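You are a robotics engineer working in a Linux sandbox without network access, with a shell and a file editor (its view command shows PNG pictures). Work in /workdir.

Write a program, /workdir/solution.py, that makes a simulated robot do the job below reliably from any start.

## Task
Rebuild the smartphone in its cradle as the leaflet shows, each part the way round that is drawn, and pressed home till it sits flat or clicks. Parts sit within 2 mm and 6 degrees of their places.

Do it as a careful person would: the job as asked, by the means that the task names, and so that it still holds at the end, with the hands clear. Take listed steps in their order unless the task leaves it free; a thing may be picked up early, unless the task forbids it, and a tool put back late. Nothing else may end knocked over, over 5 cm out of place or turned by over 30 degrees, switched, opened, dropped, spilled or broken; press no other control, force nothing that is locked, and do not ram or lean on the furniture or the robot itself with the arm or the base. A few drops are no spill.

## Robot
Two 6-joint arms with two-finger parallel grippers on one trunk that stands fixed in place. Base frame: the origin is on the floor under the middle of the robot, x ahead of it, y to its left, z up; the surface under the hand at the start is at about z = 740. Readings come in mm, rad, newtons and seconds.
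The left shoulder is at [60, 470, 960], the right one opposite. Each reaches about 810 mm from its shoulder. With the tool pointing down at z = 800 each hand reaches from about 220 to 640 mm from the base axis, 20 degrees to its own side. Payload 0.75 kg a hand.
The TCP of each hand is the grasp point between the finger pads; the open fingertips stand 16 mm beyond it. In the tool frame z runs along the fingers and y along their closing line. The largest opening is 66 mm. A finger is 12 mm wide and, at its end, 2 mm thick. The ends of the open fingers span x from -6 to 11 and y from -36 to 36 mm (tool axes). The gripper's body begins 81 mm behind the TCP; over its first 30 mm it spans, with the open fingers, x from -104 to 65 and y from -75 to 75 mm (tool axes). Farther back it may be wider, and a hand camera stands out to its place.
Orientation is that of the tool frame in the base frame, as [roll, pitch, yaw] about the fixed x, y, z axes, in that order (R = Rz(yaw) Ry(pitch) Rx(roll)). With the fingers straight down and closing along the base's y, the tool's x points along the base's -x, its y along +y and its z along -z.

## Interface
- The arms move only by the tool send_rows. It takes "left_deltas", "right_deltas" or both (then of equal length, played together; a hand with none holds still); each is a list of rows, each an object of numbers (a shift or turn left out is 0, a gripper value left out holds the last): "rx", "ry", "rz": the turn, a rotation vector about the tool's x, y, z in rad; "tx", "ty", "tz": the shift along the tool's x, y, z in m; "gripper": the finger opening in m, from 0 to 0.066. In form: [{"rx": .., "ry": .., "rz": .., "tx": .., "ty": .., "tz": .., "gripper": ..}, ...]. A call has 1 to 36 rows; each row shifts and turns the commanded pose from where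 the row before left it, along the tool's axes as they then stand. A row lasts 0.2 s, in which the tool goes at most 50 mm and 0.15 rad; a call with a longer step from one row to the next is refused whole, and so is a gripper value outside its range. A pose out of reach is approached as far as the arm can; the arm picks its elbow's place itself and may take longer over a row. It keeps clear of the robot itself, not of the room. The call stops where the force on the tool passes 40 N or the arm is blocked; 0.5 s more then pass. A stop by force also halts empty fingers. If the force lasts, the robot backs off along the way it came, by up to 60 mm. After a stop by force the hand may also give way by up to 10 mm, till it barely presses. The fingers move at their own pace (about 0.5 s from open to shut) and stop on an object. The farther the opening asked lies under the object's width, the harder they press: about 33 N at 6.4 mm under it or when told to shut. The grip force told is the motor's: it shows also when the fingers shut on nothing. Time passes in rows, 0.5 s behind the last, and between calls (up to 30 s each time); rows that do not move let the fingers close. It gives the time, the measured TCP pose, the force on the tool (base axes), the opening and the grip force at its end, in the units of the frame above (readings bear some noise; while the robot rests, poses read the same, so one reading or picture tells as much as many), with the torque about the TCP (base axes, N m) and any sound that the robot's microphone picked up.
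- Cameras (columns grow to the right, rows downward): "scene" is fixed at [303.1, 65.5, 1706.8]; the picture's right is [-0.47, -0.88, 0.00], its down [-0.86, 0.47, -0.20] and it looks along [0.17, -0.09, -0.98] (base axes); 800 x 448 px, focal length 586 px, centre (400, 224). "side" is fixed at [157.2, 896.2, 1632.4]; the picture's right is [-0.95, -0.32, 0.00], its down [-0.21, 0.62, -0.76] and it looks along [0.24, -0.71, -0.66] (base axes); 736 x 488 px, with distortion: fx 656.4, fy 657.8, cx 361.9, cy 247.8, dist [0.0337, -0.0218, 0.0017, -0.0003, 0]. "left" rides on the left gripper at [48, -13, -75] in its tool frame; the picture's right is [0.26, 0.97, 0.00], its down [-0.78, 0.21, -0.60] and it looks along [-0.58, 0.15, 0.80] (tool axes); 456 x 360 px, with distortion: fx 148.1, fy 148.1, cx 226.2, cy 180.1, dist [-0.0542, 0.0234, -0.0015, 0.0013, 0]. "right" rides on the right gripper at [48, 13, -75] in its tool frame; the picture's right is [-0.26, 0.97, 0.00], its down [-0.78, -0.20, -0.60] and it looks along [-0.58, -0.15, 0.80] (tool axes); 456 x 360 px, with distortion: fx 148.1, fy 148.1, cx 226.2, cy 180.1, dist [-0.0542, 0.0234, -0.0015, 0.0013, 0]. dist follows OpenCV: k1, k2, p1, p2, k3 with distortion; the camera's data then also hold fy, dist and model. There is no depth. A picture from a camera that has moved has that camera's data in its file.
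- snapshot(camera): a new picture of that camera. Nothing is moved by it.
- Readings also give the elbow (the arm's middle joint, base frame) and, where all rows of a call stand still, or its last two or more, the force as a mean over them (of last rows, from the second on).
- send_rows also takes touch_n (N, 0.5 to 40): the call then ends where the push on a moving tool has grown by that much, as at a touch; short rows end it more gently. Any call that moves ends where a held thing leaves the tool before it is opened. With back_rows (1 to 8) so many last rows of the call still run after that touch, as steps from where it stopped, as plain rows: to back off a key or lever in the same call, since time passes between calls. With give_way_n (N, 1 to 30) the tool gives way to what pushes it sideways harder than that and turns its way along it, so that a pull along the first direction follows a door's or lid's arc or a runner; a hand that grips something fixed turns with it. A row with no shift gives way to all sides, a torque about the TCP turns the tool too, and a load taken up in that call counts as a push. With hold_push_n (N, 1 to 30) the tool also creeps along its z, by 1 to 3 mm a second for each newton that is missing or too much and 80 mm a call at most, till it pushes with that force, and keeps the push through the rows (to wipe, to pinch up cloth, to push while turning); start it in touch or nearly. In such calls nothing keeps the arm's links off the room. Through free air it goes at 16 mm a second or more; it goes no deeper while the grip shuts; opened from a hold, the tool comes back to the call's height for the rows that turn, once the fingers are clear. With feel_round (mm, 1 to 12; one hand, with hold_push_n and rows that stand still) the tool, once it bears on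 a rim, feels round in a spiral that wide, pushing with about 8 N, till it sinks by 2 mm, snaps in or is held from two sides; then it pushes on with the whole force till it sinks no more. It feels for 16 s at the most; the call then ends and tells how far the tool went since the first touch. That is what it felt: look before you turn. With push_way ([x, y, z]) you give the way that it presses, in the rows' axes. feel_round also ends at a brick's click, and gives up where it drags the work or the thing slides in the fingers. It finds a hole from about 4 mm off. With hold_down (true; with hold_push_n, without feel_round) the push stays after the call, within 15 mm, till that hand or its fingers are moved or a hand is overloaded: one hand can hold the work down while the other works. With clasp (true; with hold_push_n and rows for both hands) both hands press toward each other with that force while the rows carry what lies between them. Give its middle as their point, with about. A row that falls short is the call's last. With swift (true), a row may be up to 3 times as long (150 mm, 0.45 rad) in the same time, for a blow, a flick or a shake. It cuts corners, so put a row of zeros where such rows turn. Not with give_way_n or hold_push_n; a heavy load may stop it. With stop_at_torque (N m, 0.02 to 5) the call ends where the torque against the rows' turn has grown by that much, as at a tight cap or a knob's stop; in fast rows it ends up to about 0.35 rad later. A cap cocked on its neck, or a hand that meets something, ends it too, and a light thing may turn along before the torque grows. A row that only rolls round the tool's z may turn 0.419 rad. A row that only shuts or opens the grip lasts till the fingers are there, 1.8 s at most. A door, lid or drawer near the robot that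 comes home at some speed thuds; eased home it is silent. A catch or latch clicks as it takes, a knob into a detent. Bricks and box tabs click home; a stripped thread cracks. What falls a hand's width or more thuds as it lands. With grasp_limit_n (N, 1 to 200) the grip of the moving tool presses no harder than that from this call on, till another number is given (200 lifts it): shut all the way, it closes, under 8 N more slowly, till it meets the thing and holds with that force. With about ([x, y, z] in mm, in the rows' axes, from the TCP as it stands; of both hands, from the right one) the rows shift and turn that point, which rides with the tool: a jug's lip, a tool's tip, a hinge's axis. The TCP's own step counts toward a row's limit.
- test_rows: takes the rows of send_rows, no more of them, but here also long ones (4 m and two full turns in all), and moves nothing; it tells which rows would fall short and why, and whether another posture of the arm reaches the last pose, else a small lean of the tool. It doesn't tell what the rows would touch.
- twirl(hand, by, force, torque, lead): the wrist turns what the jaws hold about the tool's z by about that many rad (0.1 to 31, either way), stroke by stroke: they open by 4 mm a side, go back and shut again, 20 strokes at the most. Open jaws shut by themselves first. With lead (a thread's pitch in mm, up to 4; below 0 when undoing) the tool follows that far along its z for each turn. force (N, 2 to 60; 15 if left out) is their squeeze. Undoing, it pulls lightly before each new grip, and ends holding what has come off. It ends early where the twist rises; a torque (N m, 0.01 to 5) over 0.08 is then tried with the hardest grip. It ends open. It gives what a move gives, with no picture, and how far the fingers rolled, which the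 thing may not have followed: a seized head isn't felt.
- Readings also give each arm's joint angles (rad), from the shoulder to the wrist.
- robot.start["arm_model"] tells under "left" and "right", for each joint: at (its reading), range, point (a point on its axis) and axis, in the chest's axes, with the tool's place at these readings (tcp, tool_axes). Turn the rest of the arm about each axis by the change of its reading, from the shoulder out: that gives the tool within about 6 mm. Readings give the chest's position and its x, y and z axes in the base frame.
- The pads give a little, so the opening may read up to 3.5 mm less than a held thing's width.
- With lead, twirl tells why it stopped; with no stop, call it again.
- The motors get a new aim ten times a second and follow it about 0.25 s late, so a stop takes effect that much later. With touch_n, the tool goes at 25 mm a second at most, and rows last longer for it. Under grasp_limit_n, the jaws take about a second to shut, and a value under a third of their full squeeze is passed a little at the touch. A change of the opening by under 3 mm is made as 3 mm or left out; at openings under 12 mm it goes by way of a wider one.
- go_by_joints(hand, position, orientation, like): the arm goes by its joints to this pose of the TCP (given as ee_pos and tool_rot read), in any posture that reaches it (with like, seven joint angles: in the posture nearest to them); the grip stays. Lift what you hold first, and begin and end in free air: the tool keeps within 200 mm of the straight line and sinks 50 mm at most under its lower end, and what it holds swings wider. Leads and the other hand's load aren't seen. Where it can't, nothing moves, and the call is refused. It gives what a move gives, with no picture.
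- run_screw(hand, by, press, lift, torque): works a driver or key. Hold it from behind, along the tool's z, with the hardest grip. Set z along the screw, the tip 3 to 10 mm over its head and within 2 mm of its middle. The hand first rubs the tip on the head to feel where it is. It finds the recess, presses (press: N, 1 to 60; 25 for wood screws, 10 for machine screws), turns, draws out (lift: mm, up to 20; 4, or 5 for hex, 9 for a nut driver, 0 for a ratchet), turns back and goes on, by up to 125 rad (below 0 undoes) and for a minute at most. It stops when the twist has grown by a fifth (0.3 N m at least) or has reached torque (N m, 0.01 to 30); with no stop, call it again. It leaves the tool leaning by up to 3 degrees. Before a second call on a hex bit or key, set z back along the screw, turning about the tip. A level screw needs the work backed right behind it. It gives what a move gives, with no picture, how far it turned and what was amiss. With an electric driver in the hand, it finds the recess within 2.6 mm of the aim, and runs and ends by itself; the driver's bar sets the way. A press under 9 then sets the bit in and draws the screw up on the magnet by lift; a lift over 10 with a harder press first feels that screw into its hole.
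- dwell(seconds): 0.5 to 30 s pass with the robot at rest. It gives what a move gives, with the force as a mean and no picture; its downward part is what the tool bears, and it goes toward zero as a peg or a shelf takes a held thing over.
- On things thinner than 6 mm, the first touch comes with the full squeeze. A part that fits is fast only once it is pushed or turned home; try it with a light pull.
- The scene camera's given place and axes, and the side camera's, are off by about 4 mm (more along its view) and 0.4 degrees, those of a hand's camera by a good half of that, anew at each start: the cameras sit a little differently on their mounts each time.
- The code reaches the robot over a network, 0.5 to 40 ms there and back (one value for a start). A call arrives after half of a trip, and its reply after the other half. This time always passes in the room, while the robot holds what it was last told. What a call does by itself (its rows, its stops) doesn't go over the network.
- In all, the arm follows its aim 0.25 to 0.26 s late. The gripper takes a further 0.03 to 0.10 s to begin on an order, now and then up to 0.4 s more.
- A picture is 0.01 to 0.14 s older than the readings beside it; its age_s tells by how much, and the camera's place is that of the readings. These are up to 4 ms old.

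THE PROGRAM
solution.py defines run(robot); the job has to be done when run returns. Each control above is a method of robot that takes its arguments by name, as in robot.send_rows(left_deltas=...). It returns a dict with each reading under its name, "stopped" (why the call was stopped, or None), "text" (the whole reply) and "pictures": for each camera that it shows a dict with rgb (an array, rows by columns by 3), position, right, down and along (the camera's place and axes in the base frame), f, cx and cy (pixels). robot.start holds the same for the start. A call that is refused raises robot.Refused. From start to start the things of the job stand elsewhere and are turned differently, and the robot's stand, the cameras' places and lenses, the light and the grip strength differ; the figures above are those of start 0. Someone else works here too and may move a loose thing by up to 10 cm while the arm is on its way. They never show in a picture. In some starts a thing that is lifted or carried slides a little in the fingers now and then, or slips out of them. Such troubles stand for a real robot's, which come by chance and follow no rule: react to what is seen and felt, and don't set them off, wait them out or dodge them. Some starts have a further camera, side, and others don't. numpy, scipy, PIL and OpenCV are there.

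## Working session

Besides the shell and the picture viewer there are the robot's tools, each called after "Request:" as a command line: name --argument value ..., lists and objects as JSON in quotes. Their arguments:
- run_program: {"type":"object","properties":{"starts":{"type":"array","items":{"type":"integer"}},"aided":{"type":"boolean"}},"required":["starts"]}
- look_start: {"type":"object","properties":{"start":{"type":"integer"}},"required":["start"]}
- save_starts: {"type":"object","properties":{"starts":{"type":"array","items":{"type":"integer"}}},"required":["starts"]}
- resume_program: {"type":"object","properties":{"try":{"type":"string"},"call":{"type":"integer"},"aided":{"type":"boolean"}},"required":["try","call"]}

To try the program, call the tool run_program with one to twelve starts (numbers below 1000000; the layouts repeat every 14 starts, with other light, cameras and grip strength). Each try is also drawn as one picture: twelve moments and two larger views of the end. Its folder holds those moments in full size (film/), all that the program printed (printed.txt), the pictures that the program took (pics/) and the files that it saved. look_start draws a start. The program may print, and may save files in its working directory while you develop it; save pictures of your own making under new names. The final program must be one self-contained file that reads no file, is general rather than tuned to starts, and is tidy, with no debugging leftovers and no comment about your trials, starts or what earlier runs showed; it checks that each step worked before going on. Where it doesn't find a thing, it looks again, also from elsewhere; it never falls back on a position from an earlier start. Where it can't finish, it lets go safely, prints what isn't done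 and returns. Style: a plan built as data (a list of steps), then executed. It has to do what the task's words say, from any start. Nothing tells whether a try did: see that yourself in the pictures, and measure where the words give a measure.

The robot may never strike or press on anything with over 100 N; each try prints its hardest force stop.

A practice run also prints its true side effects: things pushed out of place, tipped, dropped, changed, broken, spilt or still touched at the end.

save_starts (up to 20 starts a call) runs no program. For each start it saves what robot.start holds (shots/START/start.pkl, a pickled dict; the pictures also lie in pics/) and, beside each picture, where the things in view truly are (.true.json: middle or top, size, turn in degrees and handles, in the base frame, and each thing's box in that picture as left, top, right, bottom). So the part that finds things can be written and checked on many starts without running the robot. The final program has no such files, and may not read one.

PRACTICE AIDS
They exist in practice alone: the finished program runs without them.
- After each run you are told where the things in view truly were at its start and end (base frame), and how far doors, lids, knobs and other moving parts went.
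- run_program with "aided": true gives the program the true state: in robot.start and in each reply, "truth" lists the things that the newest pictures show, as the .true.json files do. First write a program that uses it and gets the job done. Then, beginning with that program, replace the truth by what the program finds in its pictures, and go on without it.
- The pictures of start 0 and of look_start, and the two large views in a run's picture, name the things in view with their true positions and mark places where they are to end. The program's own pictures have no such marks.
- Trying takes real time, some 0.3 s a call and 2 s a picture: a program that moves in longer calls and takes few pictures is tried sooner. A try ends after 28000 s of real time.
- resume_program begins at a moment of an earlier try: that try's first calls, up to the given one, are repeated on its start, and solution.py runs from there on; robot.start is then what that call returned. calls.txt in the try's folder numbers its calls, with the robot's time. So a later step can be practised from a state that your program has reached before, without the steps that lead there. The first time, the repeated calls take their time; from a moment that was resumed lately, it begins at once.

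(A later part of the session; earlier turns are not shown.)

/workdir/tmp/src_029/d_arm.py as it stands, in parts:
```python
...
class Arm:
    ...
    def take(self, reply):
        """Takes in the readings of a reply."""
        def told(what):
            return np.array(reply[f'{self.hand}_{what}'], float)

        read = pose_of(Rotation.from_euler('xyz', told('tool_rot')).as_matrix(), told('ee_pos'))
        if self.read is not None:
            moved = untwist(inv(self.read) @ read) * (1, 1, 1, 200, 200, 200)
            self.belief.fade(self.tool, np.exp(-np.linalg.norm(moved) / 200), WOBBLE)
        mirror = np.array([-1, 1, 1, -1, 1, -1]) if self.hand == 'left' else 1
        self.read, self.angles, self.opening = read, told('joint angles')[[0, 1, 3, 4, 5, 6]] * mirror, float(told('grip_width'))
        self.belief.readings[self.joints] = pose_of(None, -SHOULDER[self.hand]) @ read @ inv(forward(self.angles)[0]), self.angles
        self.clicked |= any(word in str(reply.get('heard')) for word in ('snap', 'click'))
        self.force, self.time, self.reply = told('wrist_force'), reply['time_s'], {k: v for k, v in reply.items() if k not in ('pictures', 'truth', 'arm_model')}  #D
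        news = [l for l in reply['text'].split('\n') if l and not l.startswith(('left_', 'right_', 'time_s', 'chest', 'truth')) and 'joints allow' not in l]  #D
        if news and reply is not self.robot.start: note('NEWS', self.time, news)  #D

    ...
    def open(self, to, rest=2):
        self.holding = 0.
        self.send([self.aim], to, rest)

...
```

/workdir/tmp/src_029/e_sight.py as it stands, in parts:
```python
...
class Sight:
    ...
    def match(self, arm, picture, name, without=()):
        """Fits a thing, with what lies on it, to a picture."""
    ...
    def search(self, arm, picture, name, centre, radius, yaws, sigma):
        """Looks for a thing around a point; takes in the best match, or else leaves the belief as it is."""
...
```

Request:
run_program --starts '[16,18,23,31]' --aided true

```text
start 16: the program ran to its end; ended at 1390 s after 1015 calls; force stops 1, the hardest at 43 N; side effects: none; picture: runs/030_start16/film.png
truly, at the start (base frame, mm): screen frame middle [552.0, 103.0, 756.0], turned -78.0 degrees; earpiece middle [548.0, -359.0, 755.0], turned -104.0 degrees; loudspeaker middle [526.0, -225.0, 756.0], turned -104.0 degrees; vibration unit middle [495.0, -345.0, 756.0], turned -104.0 degrees; main board middle [418.0, 75.0, 755.0], turned -78.0 degrees; flat battery pack middle [400.0, 163.0, 756.0], turned -78.0 degrees; main camera middle [579.0, -239.0, 756.0], turned -104.0 degrees; wide camera middle [564.0, -299.0, 756.0], turned -104.0 degrees; charging socket block middle [510.0, -285.0, 756.0], turned -104.0 degrees; chip shield middle [466.0, -238.0, 754.0], turned -104.0 degrees; card reader middle [448.0, -306.0, 754.0], turned -104.0 degrees; board cover middle [413.0, -214.0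, 754.0], turned -104.0 degrees; speaker cover middle [391.0, -301.0, 754.0], turned -104.0 degrees; back cover middle [525.0, 219.0, 750.0], turned -93.0 degrees; wide parts mat middle [492.0, 136.0, 746.0], turned -78.0 degrees; module mat middle [481.0, -278.0, 746.0], turned -104.0 degrees
truly, at the end (base frame, mm): screen frame middle [535.0, -44.0, 765.0], turned -90.0 degrees; loudspeaker middle [483.0, -29.0, 769.0], turned -90.0 degrees; vibration unit middle [483.0, -66.0, 768.0], turned -90.0 degrees; main board middle [566.0, -44.0, 768.0], turned -90.0 degrees; flat battery pack middle [523.0, -44.0, 768.0], turned -90.0 degrees; main camera middle [589.0, -24.0, 769.0], turned -90.0 degrees; wide camera middle [590.0, -41.0, 769.0], turned -89.0 degrees; charging socket block middle [483.0, -50.0, 769.0], turned -91.0 degrees; chip shield middle [566.0, -32.0, 770.0], turned -89.0 degrees; card reader middle [567.0, -58.0, 770.0], turned -89.0 degrees; board cover middle [567.0, -44.0, 772.0], turned -89.0 degrees; speaker cover middle [483.0, -44.0, 772.0], turned -91.0 degrees; back cover middle [535.0, -44.0, 770.0], turned -90.0 degrees; module mat middle [481.0, -278.0, 746.0], turned -104.0 degrees; power button middle [385.0, 470.0, 754.0], turned -90.0 degrees; top cap middle [444.0, 505.0, 751.0], turned -90.0 degrees
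Traceback (most recent call last):
  File "solution.py", line 1468, in run
    try: experiment(job)
         ~~~~~~~~~~^^^^^
  File "solution.py", line 1457, in experiment
    action(job, *names)
    ~~~~~~^^^^^^^^^^^^^
  File "solution.py", line 1356, in fit_row
    self.fit(name)
    ~~~~~~~~^^^^^^
  File "solution.py", line 1347, in fit
    raise Unfinished(f'the {name} could not be fitted')
<run_path>.Unfinished: the back cover could not be fitted

END calls 1015 pictures 244 cpu 104

start 18: the program ran to its end; ended at 567 s after 385 calls; force stops 0; side effects: none; picture: runs/030_start18/film.png
truly, at the start (base frame, mm): screen frame middle [570.0, 149.0, 756.0], turned -84.0 degrees; earpiece middle [553.0, -305.0, 755.0], turned -104.0 degrees; loudspeaker middle [530.0, -171.0, 756.0], turned -104.0 degrees; vibration unit middle [500.0, -292.0, 756.0], turned -104.0 degrees; main board middle [434.0, 136.0, 755.0], turned -84.0 degrees; flat battery pack middle [425.0, 226.0, 756.0], turned -84.0 degrees; main camera middle [583.0, -185.0, 756.0], turned -104.0 degrees; wide camera middle [568.0, -245.0, 756.0], turned -104.0 degrees; charging socket block middle [515.0, -232.0, 756.0], turned -104.0 degrees; chip shield middle [470.0, -184.0, 754.0], turned -104.0 degrees; card reader middle [453.0, -252.0, 754.0], turned -104.0 degrees; board cover middle [417.0, -161.0, 754.0], turned -104.0 degrees; speaker cover middle [395.0, -248.0, 754.0], turned -104.0 degrees; back cover middle [534.0, 320.0, 748.0], turned 64.0 degrees; module mat middle [486.0, -224.0, 746.0], turned -104.0 degrees; wide parts mat middle [514.0, 189.0, 746.0], turned -84.0 degrees
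truly, at the end (base frame, mm): screen frame middle [540.0, -4.0, 761.0], turned -90.0 degrees; earpiece middle [596.0, -22.0, 764.0], turned -90.0 degrees; loudspeaker middle [488.0, 11.0, 765.0], turned -90.0 degrees; vibration unit middle [488.0, -26.0, 765.0], turned -90.0 degrees; main board middle [569.0, -4.0, 765.0], turned -88.0 degrees; flat battery pack middle [425.0, 226.0, 756.0], turned -84.0 degrees; main camera middle [594.0, 15.0, 766.0], turned -90.0 degrees; wide camera middle [595.0, -1.0, 765.0], turned -91.0 degrees; charging socket block middle [488.0, -10.0, 765.0], turned -92.0 degrees; chip shield middle [470.0, -184.0, 754.0], turned -104.0 degrees; card reader middle [453.0, -252.0, 754.0], turned -104.0 degrees; board cover middle [417.0, -161.0, 754.0], turned -104.0 degrees; speaker cover middle [395.0, -248.0, 754.0], turned -104.0 degrees; back cover middle [534.0, 320.0, 748.0], turned 64.0 degrees; wide parts mat middle [514.0, 189.0, 746.0], turned -84.0 degrees; wide plug middle [355.0, -508.0, 744.0], turned -90.0 degrees
Traceback (most recent call last):
  File "solution.py", line 1468, in run
    try: experiment(job)
         ~~~~~~~~~~^^^^^
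  File "solution.py", line 1457, in experiment
    action(job, *names)
    ~~~~~~^^^^^^^^^^^^^
  File "solution.py", line 1356, in fit_row
    self.fit(name)
    ~~~~~~~~^^^^^^
  File "solution.py", line 1342, in fit
    elif self.carry(name):
         ~~~~~~~~~~^^^^^^
  File "solution.py", line 1279, in carry
    leg = self.next_leg(name)
  File "solution.py", line 1144, in next_leg
    raise Unfinished(f'the {name} is out of reach')
<run_path>.Unfinished: the main board is out of reach

END calls 385 pictures 89 cpu 43

start 23: the program ran to its end; ended at 643 s after 407 calls; force stops 0; side effects: none; picture: runs/030_start23/film.png
truly, at the start (base frame, mm): screen frame middle [531.0, 227.0, 756.0], turned -88.0 degrees; earpiece middle [579.0, -154.0, 755.0], turned -87.0 degrees; loudspeaker middle [518.0, -33.0, 756.0], turned -87.0 degrees; vibration unit middle [524.0, -157.0, 756.0], turned -87.0 degrees; main board middle [394.0, 222.0, 755.0], turned -88.0 degrees; flat battery pack middle [391.0, 312.0, 756.0], turned -88.0 degrees; main camera middle [573.0, -30.0, 756.0], turned -87.0 degrees; wide camera middle [576.0, -92.0, 756.0], turned -87.0 degrees; charging socket block middle [521.0, -95.0, 756.0], turned -87.0 degrees; chip shield middle [464.0, -63.0, 754.0], turned -87.0 degrees; card reader middle [468.0, -133.0, 754.0], turned -87.0 degrees; board cover middle [407.0, -56.0, 754.0], turned -87.0 degrees; speaker cover middle [412.0, -146.0, 754.0], turned -87.0 degrees; back cover middle [514.0, 391.0, 749.0], turned -15.0 degrees; module mat middle [491.0, -96.0, 746.0], turned -87.0 degrees; wide plug middle [354.0, -408.0, 744.0], turned -90.0 degrees
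truly, at the end (base frame, mm): screen frame middle [540.0, 95.0, 761.0], turned -90.0 degrees; earpiece middle [596.0, 77.0, 764.0], turned -90.0 degrees; loudspeaker middle [489.0, 110.0, 765.0], turned -90.0 degrees; vibration unit middle [433.0, 6.0, 745.0], turned -70.0 degrees; main board middle [394.0, 222.0, 755.0], turned -88.0 degrees; flat battery pack middle [391.0, 312.0, 756.0], turned -88.0 degrees; main camera middle [594.0, 114.0, 766.0], turned -91.0 degrees; wide camera middle [595.0, 98.0, 765.0], turned -92.0 degrees; charging socket block middle [489.0, 89.0, 765.0], turned -88.0 degrees; chip shield middle [464.0, -63.0, 754.0], turned -87.0 degrees; card reader middle [468.0, -133.0, 754.0], turned -87.0 degrees; board cover middle [407.0, -56.0, 754.0], turned -87.0 degrees; speaker cover middle [412.0, -146.0, 754.0], turned -87.0 degrees; back cover middle [514.0, 391.0, 749.0], turned -15.0 degrees; wide parts mat middle [477.0, 270.0, 746.0], turned -88.0 degrees; wide plug middle [354.0, -408.0, 744.0], turned -90.0 degrees
ine 1468, in run
    try: experiment(job)
         ~~~~~~~~~~^^^^^
  File "solution.py", line 1457, in experiment
    action(job, *names)
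    ~~~~~~^^^^^^^^^^^^^
  File "solution.py", line 1363, in confirm
    self.fit(name)
    ~~~~~~~~^^^^^^
  File "solution.py", line 1342, in fit
    elif self.carry(name):
         ~~~~~~~~~~^^^^^^
  File "solution.py", line 1282, in carry
    if not self.pick(leg.arm, name, leg.grip):
           ~~~~~~~~~^^^^^^^^^^^^^^^^^^^^^^^^^
  File "solution.py", line 1170, in pick
    self.find(name)
    ~~~~~~~~~^^^^^^
  File "solution.py", line 1045, in find
    raise Unfinished(f'the {name} was not found')
<run_path>.Unfinished: the vibration unit was not found

END calls 407 pictures 102 cpu 48

start 31: the program ran to its end; ended at 1420 s after 958 calls; force stops 0; side effects: none; picture: runs/030_start31/film.png
truly, at the start (base frame, mm): screen frame middle [570.0, 210.0, 756.0], turned -80.0 degrees; earpiece middle [604.0, -277.0, 755.0], turned -97.0 degrees; loudspeaker middle [564.0, -147.0, 756.0], turned -97.0 degrees; vibration unit middle [549.0, -270.0, 756.0], turned -97.0 degrees; main board middle [435.0, 186.0, 755.0], turned -80.0 degrees; flat battery pack middle [419.0, 274.0, 756.0], turned -80.0 degrees; main camera middle [619.0, -154.0, 756.0], turned -97.0 degrees; wide camera middle [611.0, -216.0, 756.0], turned -97.0 degrees; charging socket block middle [557.0, -209.0, 756.0], turned -97.0 degrees; chip shield middle [506.0, -167.0, 754.0], turned -97.0 degrees; card reader middle [498.0, -237.0, 754.0], turned -97.0 degrees; board cover middle [451.0, -151.0, 754.0], turned -97.0 degrees; speaker cover middle [440.0, -240.0, 754.0], turned -97.0 degrees; back cover middle [595.0, 354.0, 748.0], turned 80.0 degrees; module mat middle [527.0, -205.0, 746.0], turned -97.0 degrees; wide plug middle [354.0, -458.0, 744.0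], turned -90.0 degrees
truly, at the end (base frame, mm): screen frame middle [541.0, 47.0, 763.0], turned -88.0 degrees; earpiece middle [597.0, 31.0, 768.0], turned -88.0 degrees; loudspeaker middle [489.0, 60.0, 766.0], turned -88.0 degrees; vibration unit middle [490.0, 23.0, 765.0], turned -88.0 degrees; main board middle [573.0, 48.0, 767.0], turned -88.0 degrees; flat battery pack middle [529.0, 46.0, 766.0], turned -88.0 degrees; main camera middle [594.0, 68.0, 769.0], turned -90.0 degrees; wide camera middle [596.0, 52.0, 769.0], turned -86.0 degrees; charging socket block middle [489.0, 39.0, 765.0], turned -87.0 degrees; chip shield middle [572.0, 59.0, 769.0], turned -86.0 degrees; card reader middle [573.0, 34.0, 769.0], turned -88.0 degrees; board cover middle [573.0, 48.0, 771.0], turned -89.0 degrees; speaker cover middle [489.0, 45.0, 769.0], turned -90.0 degrees; back cover middle [595.0, 354.0, 748.0], turned 80.0 degrees; wide parts mat middle [510.0, 245.0, 746.0], turned -80.0 degrees; wide plug middle [354.0, -458.0, 744.0], turned -90.0 degrees
Traceback (most recent call last):
  File "solution.py", line 1468, in run
    try: experiment(job)
         ~~~~~~~~~~^^^^^
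  File "solution.py", line 1457, in experiment
    action(job, *names)
    ~~~~~~^^^^^^^^^^^^^
  File "solution.py", line 1356, in fit_row
    self.fit(name)
    ~~~~~~~~^^^^^^
  File "solution.py", line 1347, in fit
    raise Unfinished(f'the {name} could not be fitted')
<run_path>.Unfinished: the speaker cover could not be fitted

END calls 958 pictures 232 cpu 106
```

```bash
cd /workdir; cat > tmp/sum.py <<'E'
import sys,re
# compact story of a run: one line per part
for run in sys.argv[1:]:
    print('==',run); line=''
    for l in open(f'/workdir/runs/{run}/trace.txt'):
        w=l.split()
        if l.startswith('LEG'):
            m=re.match(r'LEG (.*) (left|right) cost (\S+) heading (\S+) lean (\S+) (to|tilt) \[(.*)\]',l)
            if not line: line=m[1][:9]+':'
            line+=f" {m[2][0]}{m[4]}/{m[5]}"+('>' if m[6]=='to' else 't%d'%max(map(float,m[7].split())))
        elif 'INSPECT' in l:
            m=re.search(r'INSPECT (.*) (\d) \[(.*)\] misfit \[(.*)\]',l); a,b=map(float,m[4].split())
            if not line: line='  ?'
            line+=(f" {m[1][:3]}" if line.startswith('  ?') else '')+f" ({a:.1f},{b:.1f})"+('' if m[2]=='3' else 's'+m[2])
        elif 'PRESSED' in l: line+=f" P{w[-2]}{'+' if w[-1]=='True' else '-'}"
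        elif l.startswith('CK') and ' placed ' in l and 'truth' in l:
            m=re.search(r'yaw (\S+) tilt (\d+)',l)
            if abs(float(m[1])+90)>4 or int(m[2])>0: line+=f"[y{float(m[1])+90:.0f} t{m[2]}]"
        elif l.startswith('CK') and ' done ' in l: print(line,'@'+w[1]); line=''
        elif l.startswith('CK') and ' dropped ' in l: line+=' DROP@'+w[1]
        elif l.startswith('FOUND') and line: line+=' found'
        elif l.startswith('SHIFTED'): line+=' SHIFT'
        elif l.startswith('NEWS') and 'snap' not in l: line+=' <'+re.sub(r"NEWS \S+ \[.|(left|right) hand|in row \d+",'',l)[:34].strip()+'>'
        elif l.startswith('   shut'):
            d=float(w[-3])-float(w[-1])
            if not -2.2<d<1: line+=f' MISS{d:.0f}'
        elif l.startswith(('FINISHED','END')): line+=' '+l.strip()
        if line.startswith('  ?') and l.startswith('LEG'): pass
    print(line)
E
python3 tmp/sum.py 030_start16 030_start18 030_start23 030_start31 | cut -c1-420
```

```text
== 030_start16
screen fr: l0/28> r0/28t0 (0.5,1.3) @62
main came: r0/36t0 (0.6,0.5) P11+ (0.4,-0.7) @104
wide came: r0/28t0 (0.3,0.8) P11+ (0.4,-0.2) @144
earpiece: r0/28t0 (0.4,-0.8) @175
  ? ear (0.4,-0.7) r0/28t0 lou (0.5,0.4) @210
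charging : r0/28t0 (0.7,1.9) P11+ (0.6,0.9) @259
vibration: r0/28t0 (0.7,0.2) @290
  ? vib (0.7,0.0) lou (0.4,0.5) r0/28t0 mai (1.2,1.4)[y2 t4] r0/28t0 mai (0.2,0.1) @357
chip shie: r0/28t0 (4.8,1.1)[y-2 t4] r0/36t0 (1.3,1.8) P16+ (0.7,1.0) @432
card read: r0/28t0 (3.6,1.7)[y0 t6] r0/28t0 (0.3,0.3) <stops so far: 1, the hardest at 43> <stops so far: 1, the hardest at 43> P27- <stops so far: 1, the hardest at 43> <stops so far: 1, the hardest at 43> <stops so far: 1, the hardest at 43> (0.3,0.3) @506
 <stops so far: 1, the hardest at 43> <stops so far: 1, the hardest at 43> <stops so far: 1, the hardest at 43> (0.5,0.1) l0/28> <stops so far: 1, the hardest at 43> <stops so far: 1, the hardest at 43> <stops so far: 1, the hardest at 43> <stops so far: 1, the hardest at 43> <stops so far: 1, the hardest at 43> <stops so far: 1, the hardest at 43> <stops so far: 1, the hardest at 43> <stops so far: 1, the hardest at
 <stops so far: 1, the hardest at 43> <stops so far: 1, the hardest at 43> <stops so far: 1, the hardest at 43> (0.7,0.4) (0.6,0.5) r0/28t0 <stops so far: 1, the hardest at 43> <stops so far: 1, the hardest at 43> <stops so far: 1, the hardest at 43> <stops so far: 1, the hardest at 43> <stops so far: 1, the hardest at 43> <stops so far: 1, the hardest at 43> <stops so far: 1, the hardest at 43> <stops so far: 1, the
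speaker c: r0/28t0 <stops so far: 1, the hardest at 43> <stops so far: 1, the hardest at 43> <stops so far: 1, the hardest at 43> <stops so far: 1, the hardest at 43> <stops so far: 1, the hardest at 43> <stops so far: 1, the hardest at 43> <stops so far: 1, the hardest at 43> <stops so far: 1, the hardest at 43> <stops so far: 1, the hardest at 43> <stops so far: 1, the hardest at 43> <stops so far: 1, the hardest a
 <stops so far: 1, the hardest at 43> <stops so far: 1, the hardest at 43> <stops so far: 1, the hardest at 43> (0.7,-0.5) (0.4,0.7) l0/28> <stops so far: 1, the hardest at 43> <stops so far: 1, the hardest at 43> <stops so far: 1, the hardest at 43> <stops so far: 1, the hardest at 43> <stops so far: 1, the hardest at 43> <stops so far: 1, the hardest at 43> <stops so far: 1, the hardest at 43> <stops so far: 1, the
== 030_start18
screen fr: l0/36t4 (0.4,1.3) @39
wide came: r0/36t12 SHIFT r0/36t14 (0.8,0.9) P11+ (0.5,0.1) @103
main came: r0/28> l0/36t10 (0.4,0.8) P11+ (0.2,-0.4) @165
earpiece: r0/36t8 (0.5,-0.4) @199
  ? ear (0.4,-0.4) r0/28t0 cha (0.6,1.6) P16+ cha (0.5,0.5) @248
loudspeak: r0/28t0 (4.8,2.5)[y-2 t6] l0/28t0 (0.2,0.5) @309
vibration: r0/28t0 (0.5,0.3) @348
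  ? vib (0.7,0.1) lou (0.4,0.4) l0/36t10 mai (2.7,1.6)[y2 t5] END calls 385 pictures 89 cpu 43
== 030_start23
screen fr: l0/28t0 (0.5,1.2) @35
earpiece: r0/28> l0/28t0 found l0/28t0 (0.8,-0.1) @90
wide came: r0/28> l0/28t0 (0.8,0.8) P11+ (0.8,-0.1) @146
main came: r0/36> l0/28t0 (0.6,0.6) P16+ (0.5,-0.1) @206
  ? ear (0.3,-0.4) r90/36t0 vib (0.7,0.1) @243
charging : r90/36t8 SHIFT l0/28t0 (0.6,1.7) P11+ (0.5,0.5) @317
loudspeak: r0/28> l0/28t0 (0.2,0.3) @369
  ? vib (0.0,0.0)s0 found lou (0.2,0.4) l-90/36t0 END calls 407 pictures 102 cpu 48
== 030_start31
screen fr: l0/28t0 (0.5,1.4) @35
earpiece: r0/28> r0/28> l0/36t4 (0.3,-0.2) @83
wide came: r0/28> l0/36t0 (0.3,0.8) P11+ (0.8,0.1) @141
main came: r0/28> l0/28t0 (0.9,0.7) P11+ (0.3,-0.2) @199
  ? ear (0.5,-0.1) r0/28t0 vib (3.8,2.5)[y-3 t9] l0/28t0 vib (0.2,-0.1) @265
charging : r90/28t0 (0.8,1.9) P16+ (0.5,0.6) @315
loudspeak: r90/36t0 (3.6,2.3)[y0 t5] l-90/28t0 (4.3,2.3)[y-1 t5] l0/28t0 (0.1,0.1) @406
  ? vib (0.2,0.3) lou (0.1,0.2) l0/36t0 mai (0.5,-0.5) @440
card read: r0/28> l0/36t0 found l-90/36t0 SHIFT l0/36t0 (0.7,2.1) P6+ (0.5,0.8) @525
chip shie: r0/28> l0/28t0 (0.2,2.3)[y0 t3] P11+ (0.8,0.8) @581
  ? mai (0.7,-0.4) l0/28t0 bat (0.2,1.0) @616
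  ? vib (0.6,0.2) lou (0.5,0.3) r0/28> l0/36t0 boa (1.2,1.0) P16+ boa (1.2,-0.1) @677
speaker c: r0/36t2 (0.2,2.2) P16+ (1.0,1.1) P27- (1.1,1.4) l0/28t0 (1.6,2.4)[y0 t2] P27- (1.1,1.3) P27- (1.1,1.5) l0/28t0 (1.4,1.7) P27- (1.2,1.4) P27- (1.2,1.4) l0/28t0 <stopped  (): the held thing left t> DROP@863 found l0/28t0 <stopped  (): the held thing left t> DROP@883 found l0/28t0 (1.3,1.5)[y0 t2] P27- (1.7,1.8) l0/28t0 (1.2,1.0)[y0 t2] END calls 958 pictures 232 cpu 106
```

```bash
cd /workdir && sed -i "s/'joints allow' not in l\]/'joints allow' not in l and 'stops so far' not in l]/" src/d_arm.py && sed -i "s/elif l.startswith('NEWS') and 'snap' not in l:/elif l.startswith('NEWS') and 'snap' not in l and 'so far' not in l[:40]:/" tmp/sum.py && cat > tmp/ins.py <<'E'
import sys,re
import numpy as np
def vec(l,i=0): return np.array(re.findall(r'\[([^\]]*)\]',l)[i].split(),float)
f=lambda v,d=1:' '.join(f'{x:5.{d}f}' for x in v)
for run in sys.argv[1:]:
    cur={}
    for l in open(f'/workdir/runs/{run}/trace.txt'):
        if l.startswith('LEG'):
            m=re.match(r'LEG (.*) (left|right) cost (\S+) heading (\S+) lean (\S+) (to|tilt) \[(.*)\]',l); cur=dict(n=m[1][:6],g=f'{m[2][0]}{m[4]}/{m[5]}',s=1 if m[2]=='left' else -1)
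        elif re.match(r'   down \d',l): cur['down']=vec(l,1); cur['t']=vec(l)[3:]
        elif l.startswith('   drag'): cur['drag']=vec(l,1); cur['dt']=vec(l)[3:]
        elif l.startswith('   ease'): cur['ease']=vec(l,1)
        elif l.startswith('   room'): cur['room']=l.split()[1]
        elif 'INSPECT' in l and 'ease' in cur:
            o=vec(l); m=vec(l,1); k=np.array([1,-cur['s'],1])
            print(f"{'BAD' if m[0]>1.15 else '   '} {run[-2:]} {cur['n']:6s} {cur['g']:7s} down {f(cur['down']*k)} | drag {f(cur['drag']*k)} | ease {f(cur['ease']*k)} | r{cur['room']:3s} end {f(o[:3]*k)} yaw {o[5]*.0573:.0f}"); cur={}
E
python3 tmp/ins.py 029_start14 030_start16 030_start18 030_start23 030_start31 | grep -v back
```

```text
    14 earpie l0/36   down   2.0   2.2  -0.8 | drag  -0.6  -1.0  -0.8 | ease  -0.3  -0.7  -1.2 | r10  end   0.1  -0.4  -0.3 yaw -0
    14 wide c l0/36   down   1.9   2.1  -0.0 | drag  -0.3  -0.9   0.5 | ease   0.0  -0.1  -0.3 | r10  end   0.8   0.3   0.8 yaw 0
BAD 14 main c l0/28   down   1.3   1.0  -1.1 | drag  -0.6  -0.7  -1.1 | ease  -0.1   0.3  -0.8 | r7   end   2.0  -2.2   0.4 yaw -1
    14 main c l0/36   down   1.5   2.0  -0.9 | drag  -1.9  -0.3  -0.6 | ease  -1.8  -0.2  -0.5 | r10  end   0.1   0.1   0.6 yaw -2
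    14 vibrat r0/28   down   1.7   1.5  -0.3 | drag  -0.5  -0.2  -0.9 | ease  -0.3  -0.1  -0.6 | r10  end   0.3  -0.2  -0.2 yaw -0
    14 chargi r90/28  down   1.3   1.9  -0.2 | drag  -0.3  -0.3  -0.2 | ease   0.3   0.1  -0.3 | r10  end  -0.5  -0.2   1.6 yaw -1
    14 loudsp r90/36  down   2.1   1.7  -0.5 | drag  -0.3   0.2  -1.5 | ease  -0.1   0.4  -1.6 | r10  end  -0.4  -0.1   0.2 yaw 0
BAD 14 main b l0/36   down   2.4   1.5  -0.4 | drag  -0.4  -1.4  -1.4 | ease  -0.1   0.5  -1.4 | r10  end  -0.1   0.9   0.5 yaw -1
BAD 14 main b l0/36   down   1.1   2.1  -0.4 | drag  -1.3  -0.9  -1.1 | ease  -1.4  -0.7  -1.3 | r10  end  -0.7  -0.0   0.3 yaw -2
    14 main b l0/36   down   1.8   2.4  -0.0 | drag  -0.8  -0.8  -0.8 | ease  -0.8  -0.6  -0.3 | r10  end   0.5  -0.2  -0.6 yaw 0
    14 card r l0/36   down   1.2   0.8  -0.7 | drag  -0.4  -0.7  -1.2 | ease  -0.5   0.2  -1.5 | r10  end  -0.4  -0.5   1.5 yaw 2
    14 chip s l0/28   down   2.4   2.5   0.2 | drag  -1.0   0.3   0.3 | ease  -0.4   0.8   0.3 | r10  end   0.1   0.6   1.5 yaw 1
    14 batter l0/28   down   1.9   1.2   1.4 | drag  -1.0  -1.0   1.6 | ease  -0.9  -0.4   1.0 | r10  end  -0.2  -0.0   0.4 yaw 0
    16 main c r0/36   down   2.5   1.9  -0.6 | drag  -0.5  -0.7  -0.5 | ease  -0.3   0.3   0.7 | r10  end   0.3   0.5   0.2 yaw -1
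    16 wide c r0/28   down   1.7   2.3  -1.2 | drag  -0.0  -0.5  -1.3 | ease   0.3  -0.3  -0.9 | r7   end  -0.0  -0.2   0.7 yaw -0
    16 earpie r0/28   down   1.4   1.3  -0.3 | drag  -0.4  -0.8  -2.2 | ease  -0.1  -0.8  -3.0 | r10  end   0.3   0.1  -0.9 yaw -1
    16 loudsp r0/28   down   1.2   1.8   0.2 | drag  -0.6  -0.4   0.3 | ease  -0.4  -0.2   0.3 | r10  end  -0.3  -0.1   0.3 yaw -1
    16 chargi r0/28   down   2.4   2.3   0.3 | drag  -1.2  -0.3   0.5 | ease  -0.6   0.1   1.5 | r10  end  -0.4   0.4   1.6 yaw -1
    16 vibrat r0/28   down   2.3   2.1  -0.5 | drag  -0.7  -0.5  -1.4 | ease  -0.6  -0.5  -1.1 | r7   end  -0.2  -0.6   0.1 yaw 1
BAD 16 main b r0/28   down   2.1   0.8  -0.0 | drag  -1.6  -0.1  -0.9 | ease  -1.4   0.1  -0.8 | r10  end  -0.5   0.2   0.3 yaw 1
    16 main b r0/28   down   1.5   1.4  -1.1 | drag  -2.1  -0.5  -2.7 | ease  -2.1  -0.3  -2.9 | r10  end   0.1   0.1  -0.6 yaw -0
BAD 16 chip s r0/28   down   2.1   1.7   1.2 | drag  -2.0  -3.7   1.1 | ease  -1.8  -3.7   0.9 | r10  end  -2.3  -3.7   0.8 yaw -2
BAD 16 chip s r0/36   down   2.1   1.5   0.3 | drag  -0.6  -1.4   0.6 | ease   0.0  -1.2   0.3 | r10  end  -0.0  -0.9   1.0 yaw 2
BAD 16 card r r0/28   down   1.5   1.8  -0.9 | drag  -2.3  -2.3  -1.2 | ease  -1.9  -2.6  -0.7 | r10  end  -1.7  -3.0   0.9 yaw 1
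    16 card r r0/28   down   1.8   0.8   0.5 | drag  -1.0  -1.4   0.6 | ease  -0.6  -1.1   1.3 | r10  end  -0.1   0.0   0.3 yaw 1
    16 batter r0/28   down   2.0   2.2   0.8 | drag  -1.2  -1.0  -0.4 | ease  -1.1  -0.9  -0.3 | r10  end  -0.6  -0.2   0.6 yaw -0
    18 wide c r0/36   down   0.9   2.2  -1.1 | drag  -0.5   0.6  -0.7 | ease   0.1   0.8   1.5 | r10  end   0.2  -0.6   0.8 yaw -1
    18 main c l0/36   down   1.6   2.0  -1.7 | drag   0.0   0.5  -2.0 | ease   0.3   0.7  -1.6 | r10  end   0.3  -0.0   0.7 yaw -1
    18 earpie r0/36   down   2.1   0.8  -1.2 | drag  -0.3  -0.2  -2.2 | ease   0.1   0.2  -2.5 | r3.5 end   0.1  -0.1  -0.6 yaw -2
    18 chargi r0/28   down   1.3   1.5  -1.1 | drag  -0.5  -0.2  -1.0 | ease  -0.1   0.2  -0.7 | r10  end   0.0   0.0   1.4 yaw -3
BAD 18 loudsp r0/28   down   1.1   2.1  -0.4 | drag  -0.7   0.2  -0.6 | ease  -0.6   0.4  -0.6 | r5   end  -0.5   4.2   1.4 yaw -2
    18 loudsp l0/28   down   2.2   1.8   0.3 | drag  -0.9  -0.8  -0.7 | ease  -0.9  -0.8  -0.5 | r10  end  -0.0  -0.1   0.3 yaw 0
    18 vibrat r0/28   down   2.2   2.4  -1.0 | drag  -0.6  -0.6  -1.9 | ease  -0.5  -0.6  -1.7 | r7   end   0.0  -0.3   0.1 yaw 1
BAD 18 main b l0/36   down   2.3   1.4   0.8 | drag  -2.3  -1.2   1.3 | ease  -2.4  -1.0   1.2 | r7   end  -1.8  -0.9   0.3 yaw 1
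    23 earpie l0/28   down   1.5   1.7  -0.5 | drag  -1.0  -1.1  -1.2 | ease  -0.9  -1.1  -0.9 | r10  end   0.6  -0.1  -0.5 yaw -1
    23 wide c l0/28   down   1.5   1.3  -2.0 | drag  -0.2  -0.2  -1.7 | ease   0.2  -0.3  -0.6 | r10  end   0.5  -0.4   0.7 yaw -1
    23 main c l0/28   down   1.5   1.1  -1.7 | drag  -0.4  -0.3  -1.5 | ease  -0.2   0.1  -1.2 | r10  end   0.3   0.3   0.5 yaw -1
    23 vibrat r90/36  down   1.0   1.7  -0.8 | drag  -0.9  -0.4  -1.1 | ease  -0.5   0.2  -1.4 | r10  end  -0.0  -0.5  -0.0 yaw 1
    23 chargi l0/28   down   2.2   1.2   0.2 | drag  -0.9  -0.6   0.2 | ease  -0.3  -0.3   0.7 | r10  end   0.1   0.3   1.6 yaw 1
    23 loudsp l0/28   down   1.2   1.7   0.4 | drag  -0.8  -1.0  -0.6 | ease  -0.7  -0.8  -0.3 | r10  end   0.1  -0.0   0.1 yaw 0
    31 earpie l0/36   down   1.7   1.9  -0.8 | drag  -1.3  -1.0  -1.1 | ease  -0.9  -0.6  -1.3 | r10  end   0.1  -0.2  -0.4 yaw -0
    31 wide c l0/36   down   1.9   1.1  -0.3 | drag   0.5  -0.6   0.1 | ease   0.8  -0.2   0.6 | r10  end   0.3   0.2   0.7 yaw -0
    31 main c l0/28   down   1.2   0.8  -1.4 | drag  -0.8  -0.2  -1.3 | ease  -0.6   0.0  -1.2 | r7   end   0.4  -0.2   0.5 yaw -2
BAD 31 vibrat r0/28   down   2.3   1.5  -0.5 | drag  -2.4  -1.3   0.5 | ease  -2.9  -1.4   0.7 | r10  end  -2.5  -2.2   1.4 yaw -3
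    31 vibrat l0/28   down   1.1   1.0  -0.8 | drag  -0.5  -0.3  -0.8 | ease  -0.1   0.0   0.7 | r10  end   0.1   0.1  -0.1 yaw 1
    31 chargi r90/28  down   1.1   0.6  -0.3 | drag  -0.5  -1.1  -0.2 | ease  -0.1  -0.8  -0.1 | r10  end  -0.6   0.0   1.6 yaw 1
BAD 31 loudsp r90/36  down   2.7   2.1  -0.0 | drag  -2.4  -1.6   0.5 | ease  -2.2  -1.6   0.6 | r10  end  -2.7  -2.3   1.3 yaw 0
BAD 31 loudsp l-90/28 down   2.1   2.3   0.7 | drag  -3.0  -3.0   1.2 | ease  -2.6  -3.0   1.2 | r10  end  -2.6  -2.7   1.2 yaw -2
    31 loudsp l0/28   down   1.5   2.2   0.7 | drag  -0.7  -1.4   0.8 | ease  -0.1  -1.2   1.2 | r10  end  -0.1  -0.1   0.1 yaw 0
    31 main b l0/36   down   2.0   1.6  -0.5 | drag  -0.5  -0.1  -1.0 | ease  -0.3  -0.0  -0.5 | r10  end   0.4   0.1  -0.7 yaw -0
    31 card r l0/36   down   1.5   1.6  -0.1 | drag  -0.2  -0.8   0.0 | ease   0.1  -0.6   0.1 | r10  end   0.0  -0.6   1.8 yaw 1
    31 chip s l0/28   down   1.2   1.7   0.2 | drag  -1.6  -0.4   0.9 | ease  -1.6  -0.2   1.1 | r10  end   0.1   0.1   1.9 yaw -0
    31 batter l0/28   down   2.4   2.2   0.6 | drag  -0.8  -0.7   0.5 | ease  -0.5  -0.6   0.5 | r10  end  -0.1   0.0   0.5 yaw -0
```

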